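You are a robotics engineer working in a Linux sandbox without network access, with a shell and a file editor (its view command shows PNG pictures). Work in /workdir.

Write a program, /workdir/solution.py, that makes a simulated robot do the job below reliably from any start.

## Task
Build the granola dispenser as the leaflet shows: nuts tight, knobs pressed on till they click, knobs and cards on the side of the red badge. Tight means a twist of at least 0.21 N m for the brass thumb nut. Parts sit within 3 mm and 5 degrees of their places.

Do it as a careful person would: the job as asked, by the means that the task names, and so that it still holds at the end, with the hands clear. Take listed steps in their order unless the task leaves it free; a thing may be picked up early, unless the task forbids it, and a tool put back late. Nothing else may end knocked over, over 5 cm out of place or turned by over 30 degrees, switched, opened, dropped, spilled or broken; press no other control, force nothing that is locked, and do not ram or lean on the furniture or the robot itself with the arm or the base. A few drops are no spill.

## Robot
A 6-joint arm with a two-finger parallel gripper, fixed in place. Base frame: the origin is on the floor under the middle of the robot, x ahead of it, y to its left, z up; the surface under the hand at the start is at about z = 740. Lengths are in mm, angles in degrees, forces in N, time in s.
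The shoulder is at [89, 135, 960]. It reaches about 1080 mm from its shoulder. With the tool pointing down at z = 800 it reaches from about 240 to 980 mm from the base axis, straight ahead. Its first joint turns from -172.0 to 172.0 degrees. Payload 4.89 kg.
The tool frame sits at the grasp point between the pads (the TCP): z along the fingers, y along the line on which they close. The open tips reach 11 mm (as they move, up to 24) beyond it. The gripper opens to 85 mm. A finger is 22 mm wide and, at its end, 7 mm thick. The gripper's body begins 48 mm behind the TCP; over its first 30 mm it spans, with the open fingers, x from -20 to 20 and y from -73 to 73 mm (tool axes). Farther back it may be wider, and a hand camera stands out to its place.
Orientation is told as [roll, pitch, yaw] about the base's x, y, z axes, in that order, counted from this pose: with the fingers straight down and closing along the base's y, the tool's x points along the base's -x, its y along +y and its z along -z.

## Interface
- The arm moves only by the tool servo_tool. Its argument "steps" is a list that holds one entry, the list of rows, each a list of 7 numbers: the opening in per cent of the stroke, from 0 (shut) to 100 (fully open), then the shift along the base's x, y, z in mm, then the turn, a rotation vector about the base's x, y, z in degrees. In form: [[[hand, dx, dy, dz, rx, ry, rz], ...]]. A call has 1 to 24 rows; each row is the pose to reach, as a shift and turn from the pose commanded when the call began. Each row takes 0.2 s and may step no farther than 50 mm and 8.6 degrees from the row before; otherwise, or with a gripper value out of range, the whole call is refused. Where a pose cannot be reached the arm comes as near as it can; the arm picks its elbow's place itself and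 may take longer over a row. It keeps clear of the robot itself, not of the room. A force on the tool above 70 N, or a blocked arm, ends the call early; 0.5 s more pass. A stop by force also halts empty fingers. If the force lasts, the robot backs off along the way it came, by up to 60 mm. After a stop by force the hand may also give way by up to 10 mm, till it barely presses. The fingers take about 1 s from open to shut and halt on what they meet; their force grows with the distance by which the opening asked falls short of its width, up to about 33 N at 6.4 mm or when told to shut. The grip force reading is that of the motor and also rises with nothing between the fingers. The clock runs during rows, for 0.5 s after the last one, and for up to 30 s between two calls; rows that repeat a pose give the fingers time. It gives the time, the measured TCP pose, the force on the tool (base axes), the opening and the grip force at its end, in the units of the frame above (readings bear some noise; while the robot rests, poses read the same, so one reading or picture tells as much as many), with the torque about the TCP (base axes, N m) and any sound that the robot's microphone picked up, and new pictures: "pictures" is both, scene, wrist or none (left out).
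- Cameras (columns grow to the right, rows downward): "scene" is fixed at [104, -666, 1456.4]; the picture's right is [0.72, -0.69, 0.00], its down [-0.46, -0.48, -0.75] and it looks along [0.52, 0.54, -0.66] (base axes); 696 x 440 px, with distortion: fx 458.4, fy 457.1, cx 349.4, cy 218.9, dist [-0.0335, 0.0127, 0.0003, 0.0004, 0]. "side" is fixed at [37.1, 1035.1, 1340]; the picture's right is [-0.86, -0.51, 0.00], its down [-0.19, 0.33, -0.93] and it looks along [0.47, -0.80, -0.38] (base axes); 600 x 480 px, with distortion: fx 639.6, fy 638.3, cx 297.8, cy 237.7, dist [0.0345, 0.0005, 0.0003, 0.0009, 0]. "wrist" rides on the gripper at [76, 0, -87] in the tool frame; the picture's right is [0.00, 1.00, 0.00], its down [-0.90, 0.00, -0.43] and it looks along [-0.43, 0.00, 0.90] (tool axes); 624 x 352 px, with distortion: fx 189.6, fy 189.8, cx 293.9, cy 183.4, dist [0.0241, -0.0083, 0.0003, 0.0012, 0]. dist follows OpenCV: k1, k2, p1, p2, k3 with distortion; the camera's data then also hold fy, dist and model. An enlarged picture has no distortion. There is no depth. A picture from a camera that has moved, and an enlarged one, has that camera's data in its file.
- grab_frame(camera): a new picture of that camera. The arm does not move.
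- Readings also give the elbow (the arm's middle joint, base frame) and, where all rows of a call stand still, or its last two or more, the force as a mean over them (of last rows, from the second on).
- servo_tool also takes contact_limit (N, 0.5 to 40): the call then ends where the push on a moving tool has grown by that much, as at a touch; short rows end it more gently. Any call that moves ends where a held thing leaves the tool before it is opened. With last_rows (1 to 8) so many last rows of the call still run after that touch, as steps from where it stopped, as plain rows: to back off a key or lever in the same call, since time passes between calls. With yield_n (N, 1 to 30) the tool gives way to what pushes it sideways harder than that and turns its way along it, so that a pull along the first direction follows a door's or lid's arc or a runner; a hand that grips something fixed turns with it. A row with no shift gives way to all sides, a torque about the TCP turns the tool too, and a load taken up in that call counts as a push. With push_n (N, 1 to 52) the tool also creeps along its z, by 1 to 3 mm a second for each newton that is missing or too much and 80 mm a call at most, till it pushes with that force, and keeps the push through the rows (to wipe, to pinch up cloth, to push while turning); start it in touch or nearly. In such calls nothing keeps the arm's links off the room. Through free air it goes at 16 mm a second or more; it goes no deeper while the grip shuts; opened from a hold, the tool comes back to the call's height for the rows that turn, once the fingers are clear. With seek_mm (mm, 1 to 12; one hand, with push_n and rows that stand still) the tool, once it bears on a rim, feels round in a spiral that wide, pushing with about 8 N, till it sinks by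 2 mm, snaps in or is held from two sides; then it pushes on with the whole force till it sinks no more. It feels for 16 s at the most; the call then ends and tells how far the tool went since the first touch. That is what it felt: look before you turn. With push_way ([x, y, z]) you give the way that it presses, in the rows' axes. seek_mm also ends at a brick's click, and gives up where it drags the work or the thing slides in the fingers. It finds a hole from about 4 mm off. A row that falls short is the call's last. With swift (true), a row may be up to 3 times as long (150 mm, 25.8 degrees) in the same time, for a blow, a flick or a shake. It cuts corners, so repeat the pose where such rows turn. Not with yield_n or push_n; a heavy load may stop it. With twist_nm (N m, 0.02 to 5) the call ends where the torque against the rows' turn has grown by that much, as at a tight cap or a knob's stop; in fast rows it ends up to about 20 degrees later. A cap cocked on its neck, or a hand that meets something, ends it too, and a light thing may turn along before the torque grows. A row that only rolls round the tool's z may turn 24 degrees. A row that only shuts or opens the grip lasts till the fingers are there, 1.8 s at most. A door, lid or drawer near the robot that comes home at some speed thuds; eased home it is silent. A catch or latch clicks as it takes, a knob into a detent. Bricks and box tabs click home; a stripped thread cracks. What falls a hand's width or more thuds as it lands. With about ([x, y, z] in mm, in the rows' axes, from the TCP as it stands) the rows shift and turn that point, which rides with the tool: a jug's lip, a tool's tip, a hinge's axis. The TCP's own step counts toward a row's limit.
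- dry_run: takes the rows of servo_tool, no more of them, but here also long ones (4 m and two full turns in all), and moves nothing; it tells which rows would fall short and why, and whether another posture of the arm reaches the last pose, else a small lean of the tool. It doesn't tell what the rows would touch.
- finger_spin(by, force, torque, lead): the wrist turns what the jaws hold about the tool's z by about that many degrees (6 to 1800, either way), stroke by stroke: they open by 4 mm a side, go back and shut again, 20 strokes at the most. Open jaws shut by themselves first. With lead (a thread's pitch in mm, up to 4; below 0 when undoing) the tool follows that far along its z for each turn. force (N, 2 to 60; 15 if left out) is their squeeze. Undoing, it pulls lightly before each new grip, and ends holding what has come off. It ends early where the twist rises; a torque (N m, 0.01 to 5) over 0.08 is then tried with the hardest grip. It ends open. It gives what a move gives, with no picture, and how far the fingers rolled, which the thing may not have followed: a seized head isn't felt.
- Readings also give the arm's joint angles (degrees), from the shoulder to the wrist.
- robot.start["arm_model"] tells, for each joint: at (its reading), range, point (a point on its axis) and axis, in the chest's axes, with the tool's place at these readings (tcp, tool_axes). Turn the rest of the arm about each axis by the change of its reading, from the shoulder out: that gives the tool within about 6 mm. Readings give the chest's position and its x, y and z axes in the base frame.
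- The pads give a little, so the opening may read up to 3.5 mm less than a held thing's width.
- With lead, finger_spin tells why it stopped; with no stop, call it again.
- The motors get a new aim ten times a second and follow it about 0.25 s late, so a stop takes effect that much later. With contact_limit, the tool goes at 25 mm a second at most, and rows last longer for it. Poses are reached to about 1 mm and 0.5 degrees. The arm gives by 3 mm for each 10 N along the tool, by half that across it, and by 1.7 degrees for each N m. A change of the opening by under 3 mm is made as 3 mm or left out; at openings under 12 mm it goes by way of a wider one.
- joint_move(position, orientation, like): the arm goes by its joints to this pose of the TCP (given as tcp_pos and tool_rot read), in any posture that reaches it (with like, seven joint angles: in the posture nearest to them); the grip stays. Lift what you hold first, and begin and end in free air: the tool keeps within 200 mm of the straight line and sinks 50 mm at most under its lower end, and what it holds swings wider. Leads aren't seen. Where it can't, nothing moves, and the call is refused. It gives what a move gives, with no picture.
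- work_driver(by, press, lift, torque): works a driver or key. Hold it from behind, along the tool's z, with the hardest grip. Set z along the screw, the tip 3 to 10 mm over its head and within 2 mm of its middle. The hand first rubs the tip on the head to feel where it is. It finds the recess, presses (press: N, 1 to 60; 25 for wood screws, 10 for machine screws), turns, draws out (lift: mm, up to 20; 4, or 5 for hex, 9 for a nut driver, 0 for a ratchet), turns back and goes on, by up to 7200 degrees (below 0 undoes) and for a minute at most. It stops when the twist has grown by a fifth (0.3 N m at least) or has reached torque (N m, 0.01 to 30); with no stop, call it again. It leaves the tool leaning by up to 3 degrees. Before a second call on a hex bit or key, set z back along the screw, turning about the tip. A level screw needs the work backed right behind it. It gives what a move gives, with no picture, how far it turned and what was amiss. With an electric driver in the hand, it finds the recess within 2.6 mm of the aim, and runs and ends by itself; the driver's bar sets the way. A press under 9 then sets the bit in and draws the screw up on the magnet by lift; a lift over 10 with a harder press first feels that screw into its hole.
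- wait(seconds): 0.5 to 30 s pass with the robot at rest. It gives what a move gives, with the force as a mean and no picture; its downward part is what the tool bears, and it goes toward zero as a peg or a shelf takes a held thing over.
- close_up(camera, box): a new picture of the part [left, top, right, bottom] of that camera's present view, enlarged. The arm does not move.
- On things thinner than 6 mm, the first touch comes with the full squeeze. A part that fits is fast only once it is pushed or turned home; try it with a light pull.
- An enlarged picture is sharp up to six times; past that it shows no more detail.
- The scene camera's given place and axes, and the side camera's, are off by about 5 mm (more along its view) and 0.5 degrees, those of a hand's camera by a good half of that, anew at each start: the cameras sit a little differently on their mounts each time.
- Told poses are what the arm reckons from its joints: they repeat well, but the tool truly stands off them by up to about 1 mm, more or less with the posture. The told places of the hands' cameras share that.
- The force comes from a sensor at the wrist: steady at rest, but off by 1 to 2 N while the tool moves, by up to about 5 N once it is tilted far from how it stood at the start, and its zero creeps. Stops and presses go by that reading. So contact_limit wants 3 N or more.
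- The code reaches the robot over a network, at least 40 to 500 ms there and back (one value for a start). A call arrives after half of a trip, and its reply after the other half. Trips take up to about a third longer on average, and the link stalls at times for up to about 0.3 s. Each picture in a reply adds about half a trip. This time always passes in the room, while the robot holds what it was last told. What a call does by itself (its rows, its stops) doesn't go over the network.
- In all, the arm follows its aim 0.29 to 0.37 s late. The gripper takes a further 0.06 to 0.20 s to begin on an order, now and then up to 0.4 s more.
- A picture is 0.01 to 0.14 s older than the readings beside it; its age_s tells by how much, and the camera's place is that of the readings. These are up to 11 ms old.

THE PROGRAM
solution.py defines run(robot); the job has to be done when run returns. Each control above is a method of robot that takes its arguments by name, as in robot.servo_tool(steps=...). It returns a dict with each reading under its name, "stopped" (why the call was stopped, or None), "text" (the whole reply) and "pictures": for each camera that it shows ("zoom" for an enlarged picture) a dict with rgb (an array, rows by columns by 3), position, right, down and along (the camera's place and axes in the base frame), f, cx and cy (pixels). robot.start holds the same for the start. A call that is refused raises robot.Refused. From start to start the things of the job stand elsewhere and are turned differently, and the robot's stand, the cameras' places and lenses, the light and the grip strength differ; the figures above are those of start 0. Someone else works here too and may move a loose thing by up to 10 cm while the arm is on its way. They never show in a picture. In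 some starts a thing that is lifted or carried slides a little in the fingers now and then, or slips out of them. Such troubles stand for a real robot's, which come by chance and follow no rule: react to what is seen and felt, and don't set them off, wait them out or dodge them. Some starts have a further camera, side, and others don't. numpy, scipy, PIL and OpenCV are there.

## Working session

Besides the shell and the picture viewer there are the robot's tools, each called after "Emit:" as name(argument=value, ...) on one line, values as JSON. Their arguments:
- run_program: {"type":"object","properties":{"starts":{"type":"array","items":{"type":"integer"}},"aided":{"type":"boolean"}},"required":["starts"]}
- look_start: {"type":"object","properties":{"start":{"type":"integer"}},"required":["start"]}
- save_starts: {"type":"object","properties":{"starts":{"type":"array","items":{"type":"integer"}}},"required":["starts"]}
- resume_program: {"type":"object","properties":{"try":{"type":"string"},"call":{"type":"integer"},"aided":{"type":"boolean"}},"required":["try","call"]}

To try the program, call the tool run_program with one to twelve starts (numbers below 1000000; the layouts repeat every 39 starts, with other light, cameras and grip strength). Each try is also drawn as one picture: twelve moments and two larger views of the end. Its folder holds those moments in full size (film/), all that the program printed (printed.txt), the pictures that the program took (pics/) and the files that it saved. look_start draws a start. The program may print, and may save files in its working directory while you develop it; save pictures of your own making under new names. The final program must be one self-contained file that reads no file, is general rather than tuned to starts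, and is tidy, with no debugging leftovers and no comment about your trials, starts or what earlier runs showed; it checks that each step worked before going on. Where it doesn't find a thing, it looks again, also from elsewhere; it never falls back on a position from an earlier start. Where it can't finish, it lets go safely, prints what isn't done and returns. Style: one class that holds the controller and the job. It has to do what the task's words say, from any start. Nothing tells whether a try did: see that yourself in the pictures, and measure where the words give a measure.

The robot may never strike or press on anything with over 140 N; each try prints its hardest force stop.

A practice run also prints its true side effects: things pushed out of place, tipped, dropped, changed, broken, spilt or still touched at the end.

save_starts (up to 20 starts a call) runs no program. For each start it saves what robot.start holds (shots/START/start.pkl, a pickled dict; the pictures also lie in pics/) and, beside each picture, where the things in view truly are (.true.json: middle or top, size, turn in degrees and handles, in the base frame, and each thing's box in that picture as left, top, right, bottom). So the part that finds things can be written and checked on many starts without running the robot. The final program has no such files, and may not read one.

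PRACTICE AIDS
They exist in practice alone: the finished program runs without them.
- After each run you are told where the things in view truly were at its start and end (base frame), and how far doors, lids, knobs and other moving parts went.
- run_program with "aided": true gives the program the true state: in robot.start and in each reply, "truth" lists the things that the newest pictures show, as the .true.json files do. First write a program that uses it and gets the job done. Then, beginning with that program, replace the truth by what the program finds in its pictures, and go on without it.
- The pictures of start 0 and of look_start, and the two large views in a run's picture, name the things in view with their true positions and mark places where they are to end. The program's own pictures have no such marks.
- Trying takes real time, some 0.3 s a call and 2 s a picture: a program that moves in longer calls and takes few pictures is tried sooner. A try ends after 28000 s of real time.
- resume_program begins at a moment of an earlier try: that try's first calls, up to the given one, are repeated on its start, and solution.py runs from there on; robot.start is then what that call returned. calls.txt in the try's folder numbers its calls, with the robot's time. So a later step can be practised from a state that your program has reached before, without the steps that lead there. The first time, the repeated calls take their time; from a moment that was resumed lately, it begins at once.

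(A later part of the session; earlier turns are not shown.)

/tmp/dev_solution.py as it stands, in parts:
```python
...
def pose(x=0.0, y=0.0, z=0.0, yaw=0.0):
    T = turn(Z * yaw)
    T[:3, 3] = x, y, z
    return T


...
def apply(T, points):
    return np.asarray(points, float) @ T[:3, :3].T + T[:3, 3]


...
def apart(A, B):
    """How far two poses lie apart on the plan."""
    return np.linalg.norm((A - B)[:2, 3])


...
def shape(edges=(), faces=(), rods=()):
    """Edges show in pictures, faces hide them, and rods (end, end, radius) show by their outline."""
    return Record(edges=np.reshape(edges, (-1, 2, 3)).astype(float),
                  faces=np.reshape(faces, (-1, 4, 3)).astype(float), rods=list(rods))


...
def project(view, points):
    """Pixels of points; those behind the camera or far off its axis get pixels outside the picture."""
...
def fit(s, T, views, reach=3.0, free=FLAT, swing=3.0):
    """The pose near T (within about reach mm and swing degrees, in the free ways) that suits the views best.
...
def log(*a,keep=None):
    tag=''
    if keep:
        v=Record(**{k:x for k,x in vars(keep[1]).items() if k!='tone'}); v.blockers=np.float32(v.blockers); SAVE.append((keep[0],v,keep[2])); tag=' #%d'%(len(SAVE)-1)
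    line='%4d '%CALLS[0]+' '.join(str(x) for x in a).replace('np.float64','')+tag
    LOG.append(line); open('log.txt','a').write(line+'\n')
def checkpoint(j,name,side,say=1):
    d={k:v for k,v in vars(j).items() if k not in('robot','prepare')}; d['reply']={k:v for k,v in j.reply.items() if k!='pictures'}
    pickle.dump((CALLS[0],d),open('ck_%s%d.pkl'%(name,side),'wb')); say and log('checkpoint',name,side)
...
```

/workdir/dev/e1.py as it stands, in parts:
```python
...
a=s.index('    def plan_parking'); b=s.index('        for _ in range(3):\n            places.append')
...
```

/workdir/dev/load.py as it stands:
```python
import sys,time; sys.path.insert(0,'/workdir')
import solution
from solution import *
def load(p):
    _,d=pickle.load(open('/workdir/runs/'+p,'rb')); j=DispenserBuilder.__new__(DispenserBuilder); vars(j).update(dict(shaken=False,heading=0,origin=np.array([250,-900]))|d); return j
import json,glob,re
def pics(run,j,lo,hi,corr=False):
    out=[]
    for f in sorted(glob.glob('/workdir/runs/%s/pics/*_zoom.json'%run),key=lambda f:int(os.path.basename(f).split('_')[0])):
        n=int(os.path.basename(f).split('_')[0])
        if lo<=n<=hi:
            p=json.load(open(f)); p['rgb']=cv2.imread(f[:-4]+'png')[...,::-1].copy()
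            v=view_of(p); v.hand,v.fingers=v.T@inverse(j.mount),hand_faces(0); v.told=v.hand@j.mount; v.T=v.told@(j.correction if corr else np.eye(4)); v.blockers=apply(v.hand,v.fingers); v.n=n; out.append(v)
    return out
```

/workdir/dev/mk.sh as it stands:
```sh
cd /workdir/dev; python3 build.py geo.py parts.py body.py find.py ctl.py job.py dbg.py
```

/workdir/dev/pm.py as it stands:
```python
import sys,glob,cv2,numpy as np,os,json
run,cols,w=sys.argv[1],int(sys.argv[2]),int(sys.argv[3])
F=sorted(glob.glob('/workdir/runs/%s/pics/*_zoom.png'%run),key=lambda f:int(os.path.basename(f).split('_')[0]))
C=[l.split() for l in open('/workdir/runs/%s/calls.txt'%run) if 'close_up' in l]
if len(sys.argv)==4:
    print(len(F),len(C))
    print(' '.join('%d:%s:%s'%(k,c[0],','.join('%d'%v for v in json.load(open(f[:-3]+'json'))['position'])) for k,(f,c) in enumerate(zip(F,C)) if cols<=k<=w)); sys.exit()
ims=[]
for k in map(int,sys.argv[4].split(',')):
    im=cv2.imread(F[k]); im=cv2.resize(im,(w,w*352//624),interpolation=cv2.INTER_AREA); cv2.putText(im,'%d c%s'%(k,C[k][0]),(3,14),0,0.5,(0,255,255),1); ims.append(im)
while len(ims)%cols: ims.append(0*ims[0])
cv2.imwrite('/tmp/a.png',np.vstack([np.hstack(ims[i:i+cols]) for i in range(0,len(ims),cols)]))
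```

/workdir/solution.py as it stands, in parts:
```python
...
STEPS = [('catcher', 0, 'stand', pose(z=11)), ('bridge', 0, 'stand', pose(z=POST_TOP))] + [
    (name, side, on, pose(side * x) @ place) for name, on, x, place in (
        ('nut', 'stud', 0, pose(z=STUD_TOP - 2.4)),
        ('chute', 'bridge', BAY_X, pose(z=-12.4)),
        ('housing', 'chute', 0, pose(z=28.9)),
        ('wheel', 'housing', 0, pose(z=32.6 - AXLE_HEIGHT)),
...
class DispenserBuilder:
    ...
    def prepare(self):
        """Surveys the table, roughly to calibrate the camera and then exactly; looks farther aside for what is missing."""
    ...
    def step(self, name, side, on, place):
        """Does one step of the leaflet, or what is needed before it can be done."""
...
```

```bash
cd /workdir/dev; python3 pm.py 060_start266 3 520 160,169,176; cp /tmp/a.png /tmp/b.png; python3 pm.py 060_start268 3 520 32,34,35,36,37,38; python3 -c "
import cv2,numpy as np
cv2.imwrite('/tmp/a.png',np.vstack([cv2.imread('/tmp/b.png'),cv2.imread('/tmp/a.png')]))"; sed -n '/^def card_shape/,/^def /p' parts.py; grep -n -A2 "'card':\|'catcher':" parts.py | cut -c1-200; sed -n '/def sort_cards/,/def sightings/p' job.py
```

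```text
def card_shape():
    return join(block((-26.2, 26.2), (-1.4, 1.4), (0, 52), (0, 1)),
                both(lines(*[[(26.2, y, 2), (26.2, y, 50)] for y in (-1.4, 1.4)])))


def holder_shape(slots=SLOTS):
122:    'catcher': kind(square([(28.9, 2.8), (28.9, 16.9), (25.9, 16.9), (25.9, 4.5), (0, 4.5)], range(3), 73.5, 5),
123-                    [(102.5, 29, 0, 17)], 180,
124-                    [g for x in (-15, 0, 15) for g in grip(58, 6.5, 74, TWO, x, cost=abs(x) / 5)], 107,
--
147:    'card': kind(card_shape(), [(26.5, 1.5, 0, 52)], 360, grip(3, 34, 20, TWO), 29,
148-                 pinch(3, Z * 42, 20, TWO) + pinch(52.4, Z * 42, 58, (90, 270), 11)),
149-    'holder': kind(holder_shape(), [(34, 36, 0, 22)]),
--
179:    'catcher': (1, [(DARK, spots(50, 10, 4.5))]),
180-    'bridge': (1, [(WOOD, spots(90, 20, 10))]),
181-    'nut': (2, [(BRASS, spots(6.4, 6.4, 17.3))]),
    def sort_cards(self):
        """Keeps the cards that are still in the holder with it."""
        holder, = self.all('holder')
        cards = [card for card in self.all('card') if card.slot is not None]
        holder.shape = holder_shape([card.slot for card in cards])
        for card in cards:
            card.T = holder.T @ card.slot

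    # ------------------------------------------------------------ finding what has been moved or has fallen

    def sightings(self, thing, views, centre, radius, levels, hunches=()):
```

View /tmp/a.png

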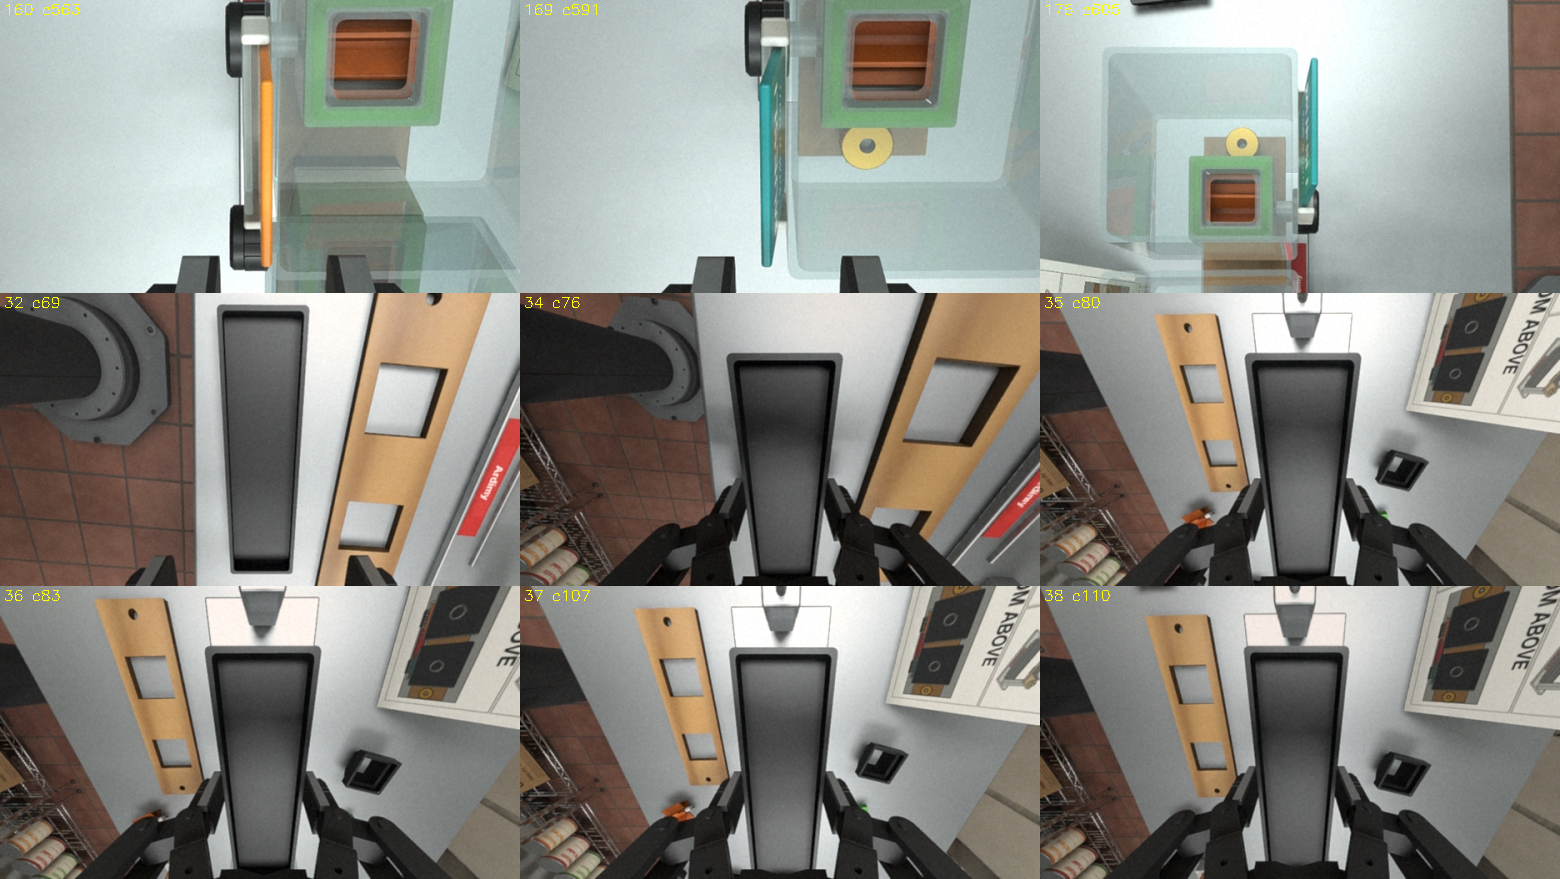

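```bash
cd /workdir/dev; cp ../solution.py final_060.py; sh mk.sh; cat > EXP.py <<'EOF'
j.prepare()
checkpoint(j,'catcher',0)
try: j.step(*STEPS[0])
except Trouble as t: log('TROUBLE',t)
EOF
sed -n '/^def fit(/,/^def /p' geo.py | head -60
```

```text
def fit(s, T, views, reach=3.0, free=FLAT, swing=3.0):
    """The pose near T (within about reach mm and swing degrees, in the free ways) that suits the views best.

    Returns the pose and the share of the visible edges that the pictures bear out."""
    free, score = list(free), 0.0
    radius = np.linalg.norm(s.edges[..., :2], axis=-1).max()
    while True:
        limits = np.array([reach] * 3 + [swing] * 3)[free]
        scope = reach + (np.radians(swing) * radius * 0.7 if max(free) > 2 else 0)
        found = [e for e in (edge_evidence(s, T, v, 1.2 * scope + 0.5) for v in views) if e]
        if sum(len(e.points) for e in found) < 4:
            return T, 0.0
        evidence = stacked(found)
        rates = twist_rates(evidence, T)[:, free]
        last = reach <= 1.0
        count = {1: 81, 2: 13, 3: 7}.get(len(free), 5)
        blur = max(0.4, scope / max(5, count - 2))
        if last or len(free) > 4:
            x, score = settle(evidence, rates, 0 * limits, limits * 3, (blur * 1.5, blur, 0.3 if last else blur / 2))
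        else:
            grid = np.array(list(itertools.product(np.linspace(-1, 1, count), repeat=len(free)))) * limits
            totals = agreement(evidence, grid @ rates.T, blur)[0] @ evidence.weight
            x, score = max((settle(evidence, rates, grid[i], limits * 3, (blur, blur / 2, 0.3))
                            for i in np.argsort(-totals)[:6]), key=lambda result: result[1])
        twist = np.zeros(6)
        twist[free] = x
        T = twisted(T, twist)
        if last:
            return T, score
        reach, swing = (1.0, min(swing, np.degrees(1 / radius))) if reach <= 4 else (reach / 3, swing / 2.5)


def fit_lying(s, T, views, reach=3.0, free=FLAT, swing=3.0):
```

Emit:
run_program(starts=[268])

```text
start 268: the program ran to its end; ended at 200 s after 89 calls; force stops 0; side effects: none; picture: runs/061_start268/film.png
truly, at the start (base frame, mm): crumb catcher middle [508.0, -52.0, 748.0], turned -85.0 degrees; wooden bridge middle [608.0, -49.0, 745.0], turned -89.0 degrees; dispenser chute middle [902.0, -125.0, 758.0], turned 74.0 degrees; wheel housing middle [602.0, 389.0, 770.0], turned -88.0 degrees; hopper seal middle [670.0, 307.0, 747.0], turned -93.0 degrees; clear hopper middle [703.0, 169.0, 792.0], turned -89.0 degrees; hopper lid middle [782.0, 291.0, 754.0], turned -77.0 degrees; paddle wheel middle [574.0, 130.0, 759.0], turned -87.0 degrees; orange granola card middle [552.0, -382.0, 771.0], turned -87.0 degrees; dispenser chute middle [620.0, -492.0, 758.0], turned -19.0 degrees; wheel housing middle [749.0, -511.0, 770.0], turned 159.0 degrees; hopper seal middle [887.0, -263.0, 747.0], turned -81.0 degrees; clear hopper middle [744.0, -267.0, 792.0], turned 178.0 degrees; hopper lid middle [765.0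, -406.0, 754.0], turned -84.0 degrees; paddle wheel middle [530.0, -243.0, 759.0], turned -61.0 degrees; teal muesli card middle [596.0, -380.0, 771.0], turned -87.0 degrees
truly, at the end (base frame, mm): crumb catcher middle [745.0, -50.0, 759.0], turned -90.0 degrees; wooden bridge middle [608.0, -49.0, 745.0], turned -89.0 degrees; dispenser chute middle [902.0, -125.0, 758.0], turned 74.0 degrees; wheel housing middle [602.0, 389.0, 770.0], turned -88.0 degrees; hopper seal middle [670.0, 307.0, 747.0], turned -93.0 degrees; clear hopper middle [703.0, 169.0, 792.0], turned -89.0 degrees; hopper lid middle [782.0, 291.0, 754.0], turned -77.0 degrees; paddle wheel middle [574.0, 130.0, 759.0], turned -87.0 degrees; orange granola card middle [552.0, -382.0, 771.0], turned -87.0 degrees; dispenser chute middle [620.0, -492.0, 758.0], turned -19.0 degrees; wheel housing middle [749.0, -511.0, 770.0], turned 159.0 degrees; hopper seal middle [887.0, -263.0, 747.0], turned -81.0 degrees; clear hopper middle [744.0, -267.0, 792.0], turned 178.0 degrees; hopper lid middle [765.0, -406.0, 754.0], turned -84.0 degrees; paddle wheel middle [530.0, -243.0, 759.0], turned -61.0 degrees; teal muesli card middle [596.0, -380.0, 771.0], turned -87.0 degrees
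```

```bash
cd /workdir/dev; rm EXP.py; grep -v "stop touch" ../runs/061_start268/log.txt | sed 's/  */ /g' | cut -c1-125 | sed -n '3p;7,42p'
```

```text
 63 calibration [607.86 -47.98 741.14] r[ 0.19 -0.01 90.83] [ 1.67 -1.78 0.47] r[-0.5 -0.2 -0.12] [0.88 0.85 0.86 0.82 0.85 0
 65 measure stud moved [-0.14 2.07 0. ] r[0. 0. 0.] 0.74 #0
 67 measure stud moved [-0.01 2.58 0. ] r[0. 0. 0.] 0.75 #1
 67 studs apart 230.13096101310921
 67 stand moved [-0.08 2.32 0. ] r[0. 0. 0.13]
 67 TAKE catcher [506.71 -51.38 741.14] r[ 0. 0. 95.14] lean 0 -> 0 to tilt 0 [743.84 -48.77] cost 5.7 width 58 t 154.9
 69 measure catcher moved [ 0.03 -1.63 0. ] r[ 0. 0. -0.02] 0.86 #2
 72 measure catcher moved [ 0.13 -0.99 0. ] r[ 0. 0. -0.02] 0.9 #3
 75 grip 58.1 38.4 [-0.2 0.3 0.9]
 76 measure catcher moved [ 0. -1.1 0. ] r[0. 0. 0.27] 0.87 #4
 76 grasp off plan [ 0.3 -0.73 0.29] r[-0.21 0.05 -0.2 ]
 76 in hand [ 0.49 -0.01 -0.31] r[-0. 0.16 -0.01] 0.89 #5
 80 in hand [-0. -0.05 0. ] r[-0. -0. -0.02] 0.85 #6
 80 in hand [-2.8 -0.05 -0.1 ] r[-0. 0.02 -0.02] 0.86 #7
 83 in hand [-0. -0.05 0. ] r[-0. -0. -0.02] 0.84 #8
 83 in hand [-2.84 -0.05 -0.09] r[-0. 0.01 -0.02] 0.85 #9
 85 short [ 0.08 -0.03 -0.01] [-0.4 0. 1. ]
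 89 measure catcher moved [-0.09 -0.66 0. ] r[ 0. 0. -0.17] 0.79 #10
```

```bash
cd /workdir/dev; python3 pm.py 061_start268 30 38; cat > t43.py <<'EOF'
from load import *
solution.log=lambda *a,**k:0
j=load('061_start268/ck_catcher0.pkl')
def views(run):
    return pics(run,j,0,10000,True)
rows=[]
for run,ks in(('061_start268',(34,35,36)),('060_start268',(34,35,36,37,38,39))):
    V=views(run)
    for k in ks:
        v=V[k]
        # strip along the catcher's middle line at rim height, in the hand's frame
        xs=np.arange(70,125,0.1); 
        P=np.array([[[x,y,-8.0] for x in xs] for y in np.arange(-3,3,0.2)])
        px=project(v,apply(v.hand,P.reshape(-1,3))).reshape(P.shape[:2]+(2,)).astype(np.float32)
        im=cv2.remap(v.rgb,px[...,0],px[...,1],cv2.INTER_LINEAR)
        cv2.putText(im,run[:3]+' %d'%k,(3,20),0,0.5,(255,255,0),1); rows.append(im); rows.append(0*im[:2])
cv2.imwrite('/tmp/a.png',np.vstack(rows)[...,::-1])
EOF
python3 t43.py; grep -n "^def stand_shape" -A12 parts.py | cut -c1-170
```

```text
38 38
30:65:745,67,998 31:67:744,-163,998 32:69:502,9,972 33:72:503,9,872 34:76:504,9,855 35:80:745,11,1002 36:83:746,12,976 37:89:746,11,935
19:def stand_shape():
20-    post = placed(join(stud_shape(), lines(*[[(x, y, 14), (x, y, 95)] for x in (-9.7, 9.7) for y in (-14.4, 14.4)])), pose(STUD_X))
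21-    rails = [block((-81, 81), (y * 31.4, y * 34.6), (PLATE_TOP, 12), (1,), 2) for y in (-1, 1)]
22-    badge = block((-50, 50), (-57.6, -40.6), (PLATE_TOP, 10.2), (1,))
23-    return join(block((-129, 129), (-59.4, 59.4), (0, 9.6), (1,), 4), both(post), badge, *rails)
24-
25-
26-def bridge_shape():
27-    window = placed(square([(24, 0), (24, 10)], (0, 1), trim=1), pose(BAY_X))
28-    hole = placed(lathe([(4.8, 0), (4.8, 10)], (1,), sides=10), pose(STUD_X))
29-    top = [[(a, b, 9.9), (c, b, 9.9), (c, d, 9.9), (a, d, 9.9)]
30-           for a, b, c, d in ((0, -24, 28, 24), (76.4, -24, 128, 24), (0, 24, 128, 36), (0, -36, 128, -24))]
31-    return join(square([(36, 0), (36, 10)], (1,), 92, 1), both(join(window, hole, shape(faces=top))))
```

View /tmp/a.png

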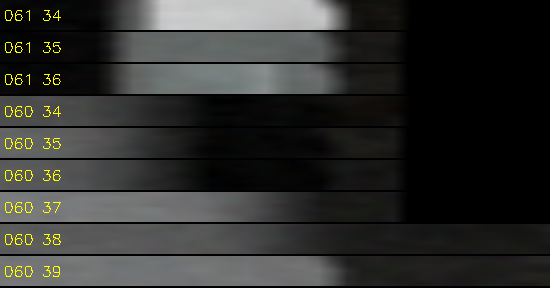

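```bash
cd /workdir/dev; python3 pm.py 061_start268 3 480 32,34,36; cp /tmp/a.png /tmp/b.png; python3 pm.py 060_start268 3 480 32,34,36; python3 -c "
import cv2,numpy as np
cv2.imwrite('/tmp/a.png',np.vstack([cv2.imread('/tmp/b.png'),cv2.imread('/tmp/a.png')]))"; ls ../runs/06[01]_start268/pics/*_zoom.json | awk -F/ '{print $3,$5}' | sort -k1,1 -k2,2n | awk '{c[$1]++; if(c[$1]==35) print "../runs/"$1"/pics/"$2}' | while read f; do python3 -c "
import json,sys;d=json.load(open('$f'));print({k:d[k] for k in d if k in('position','f','cx','cy','along','width','height')})"; done
```

```text
{'position': [504.4, 9.8, 854.7], 'along': [0.043, -0.4266, -0.9034], 'f': 199.5, 'cx': 318.1, 'cy': 197.3}
{'position': [504.9, 9.7, 855.0], 'along': [0.0367, -0.4273, -0.9033], 'f': 199.5, 'cx': 318.1, 'cy': 197.3}
```

View /tmp/a.png

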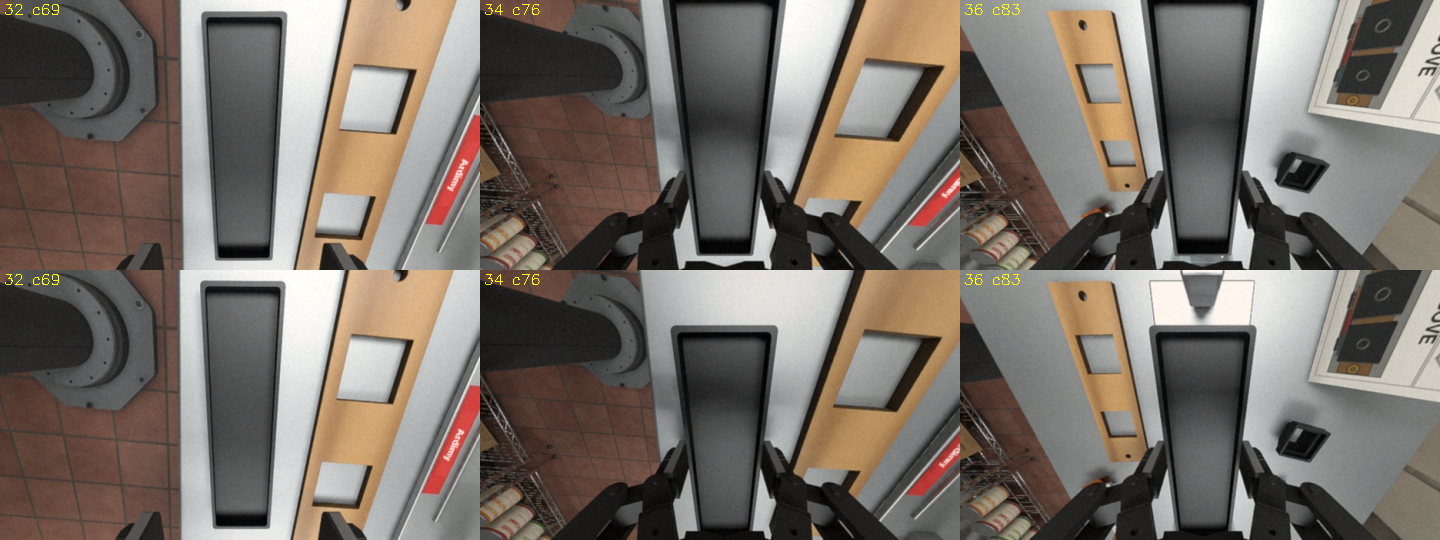

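```bash
cd /workdir/dev; sed -n 1,11p dbg.py | cut -c1-200; cat > t44.py <<'EOF'
from load import *
from multiprocessing import Pool
solution.log=lambda *a,**k:0
def one(d):
    S=pickle.load(open(d+'/save.pkl','rb')); out=[]; L=open(d+'/log.txt').read().split('\n'); n=0
    for l in L:
        if 'TAKE' in l: n=0; kind=l.split()[2]
        m=re.search(r'measure (catcher|bridge) moved.* ([\d.]+) #(\d+)',l)
        if m and m[1]==kind:
            n+=1
            if n<=2 and float(m[2])>0.52:
                s,v,T=S[int(m[3])]; v=undo(v)
                for dx in (0,8,-8,20,-20,40,-40):
                    T1,a=fit(s,T@pose(dx),[v],7 if n==1 else 2.5)
                    T2,b=fit(s,T1,[v],60,(0,))
                    out.append((m[1],n,dx,a,apart(T1,T),b-a,apart(T2,T1),apart(T2,T)))
    return out
undo=lambda v:v
if __name__=='__main__':
    with Pool(4) as p: R=sum(p.map(one,sorted(glob.glob('/workdir/runs/05[459]_*'))),[])
    for k in('catcher','bridge'):
        for n in(1,2):
            for dx in (0,8,-8,20,-20,40,-40):
                A=np.array([r[3:] for r in R if r[:3]==(k,n,dx)]); bad=(A[:,0]>0.52)&(A[:,1]>2.5)
                flag=(A[:,2]>0.02)&(A[:,3]>5)
                print(k,n,dx,'N',len(A),'fooled',bad.sum(),'flagged',(flag&bad).sum(),'fixed',(bad&(A[:,4]<1.5)).sum(),'false',(flag&~bad&(A[:,0]>0.52)).sum(),'moved>5',((A[:,3]>5)&~bad&(A[:,0]>0.52)).sum(),'gain',np.round(np.min(A[bad,2]),2) if bad.any() else '')
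EOF
timeout 560 python3 t44.py
```

```text
import pickle, os, traceback
np.set_printoptions(precision=2,suppress=True,linewidth=170)
SAVE=[]; CALLS=[0]; LOG=[]
def fmt(T): return '%s r%s'%(T[:3,3],rotvec_of(T))
def heard(r): return [l for l in r['text'].split('\n') if l.startswith('heard')]
def log(*a,keep=None):
    tag=''
    if keep:
        v=Record(**{k:x for k,x in vars(keep[1]).items() if k!='tone'}); v.blockers=np.float32(v.blockers); SAVE.append((keep[0],v,keep[2])); tag=' #%d'%(len(SAVE)-1)
    line='%4d '%CALLS[0]+' '.join(str(x) for x in a).replace('np.float64','')+tag
    LOG.append(line); open('log.txt','a').write(line+'\n')multiprocessing.pool.RemoteTraceback: 
"""
Traceback (most recent call last):
  File "/workdir/dev/t44.py", line 14, in one
    T1,a=fit(s,T@pose(dx),[v],7 if n==1 else 2.5)
         ~~~^^^^^^^^^^^^^^^^^^^^^^^^^^^^^^^^^^^^^
  File "/workdir/solution.py", line 313, in fit
    found = [e for e in (edge_evidence(s, T, v, 1.2 * scope + 0.5) for v in views) if e]
                        ^^^^^^^^^^^^^^^^^^^^^^^^^^^^^^^^^^^^^^^^^^^^^^^^^^^^^^^^^^
  File "/workdir/solution.py", line 313, in <genexpr>
    found = [e for e in (edge_evidence(s, T, v, 1.2 * scope + 0.5) for v in views) if e]
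                         ~~~~~~~~~~~~~^^^^^^^^^^^^^^^^^^^^^^^^^^^^
  File "/workdir/solution.py", line 252, in edge_evidence
    profile = sample(view.tone, along[:, :, None] + across[:, None, None] * steps[:, None]).mean(1)
                     ^^^^^^^^^
AttributeError: 'types.SimpleNamespace' object has no attribute 'tone'
"""

The above exception was the direct cause of the following exception:

Traceback (most recent call last):
  File "/workdir/dev/t44.py", line 20, in <module>
    with Pool(4) as p: R=sum(p.map(one,sorted(glob.glob('/workdir/runs/05[459]_*'))),[])
                             ~~~~~^^^^^^^^^^^^^^^^^^^^^^^^^^^^^^^^^^^^^^^^^^^^^^^^^^
AttributeError: 'types.SimpleNamespace' object has no attribute 'tone'
```

```bash
cd /workdir/dev; ls | head -100; wc -l geo.py parts.py body.py find.py ctl.py job.py dbg.py; cat mk.sh; cat t44.py
```

```text
C0.pkl
DROP_
EXP_drop.py
EXP_flip.py
EXP_press.py
MODE
an.py
bak44
bak45
bak50
bak54
body.py
build.py
calib0.py
chk.py
col.pkl
col.py
ctl.py
dbg.py
det.py
dims.py
draw.py
e.py
e1.py
e2.py
e3.py
e4.py
e5.py
f2.py
f3.py
fall.py
feas.py
final.py
final_060.py
find.py
found.pkl
ft.py
ft2.py
ft3.py
ft4.py
geo.py
head.txt
hf.py
ih.py
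ih2.py
ih3.py
ih4.py
job.py
kn.py
leaf.py
leaf2.py
lf.py
lf2.py
lg.sh
lg2.sh
load.py
mc.py
mk.sh
models.py
mont.py
parts.py
plan.py
pm.py
pr.py
r1.py
r2.py
r3.py
rect.py
sd.py
sh2.py
showsave.py
st.py
sub.py
sv.py
sv31.pkl
t1.py
t10.py
t11.py
t12.py
t13.py
t14.py
t2.py
t20.py
t21.py
t22.py
t3.py
t30.py
t31.py
t32.py
t33.py
t34.py
t35.py
t36.py
t37.py
t38.py
t39.py
t4.py
t40.py
t41.py
t42.py
   359 geo.py
   204 parts.py
   242 body.py
   322 find.py
   251 ctl.py
   634 job.py
    62 dbg.py
  2074 total
cd /workdir/dev; python3 build.py geo.py parts.py body.py find.py ctl.py job.py dbg.py
from load import *
from multiprocessing import Pool
solution.log=lambda *a,**k:0
def one(d):
    S=pickle.load(open(d+'/save.pkl','rb')); out=[]; L=open(d+'/log.txt').read().split('\n'); n=0
    for l in L:
        if 'TAKE' in l: n=0; kind=l.split()[2]
        m=re.search(r'measure (catcher|bridge) moved.* ([\d.]+) #(\d+)',l)
        if m and m[1]==kind:
            n+=1
            if n<=2 and float(m[2])>0.52:
                s,v,T=S[int(m[3])]; v=undo(v)
                for dx in (0,8,-8,20,-20,40,-40):
                    T1,a=fit(s,T@pose(dx),[v],7 if n==1 else 2.5)
                    T2,b=fit(s,T1,[v],60,(0,))
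                    out.append((m[1],n,dx,a,apart(T1,T),b-a,apart(T2,T1),apart(T2,T)))
    return out
undo=lambda v:v
if __name__=='__main__':
    with Pool(4) as p: R=sum(p.map(one,sorted(glob.glob('/workdir/runs/05[459]_*'))),[])
    for k in('catcher','bridge'):
        for n in(1,2):
            for dx in (0,8,-8,20,-20,40,-40):
                A=np.array([r[3:] for r in R if r[:3]==(k,n,dx)]); bad=(A[:,0]>0.52)&(A[:,1]>2.5)
                flag=(A[:,2]>0.02)&(A[:,3]>5)
                print(k,n,dx,'N',len(A),'fooled',bad.sum(),'flagged',(flag&bad).sum(),'fixed',(bad&(A[:,4]<1.5)).sum(),'false',(flag&~bad&(A[:,0]>0.52)).sum(),'moved>5',((A[:,3]>5)&~bad&(A[:,0]>0.52)).sum(),'gain',np.round(np.min(A[bad,2]),2) if bad.any() else '')
```

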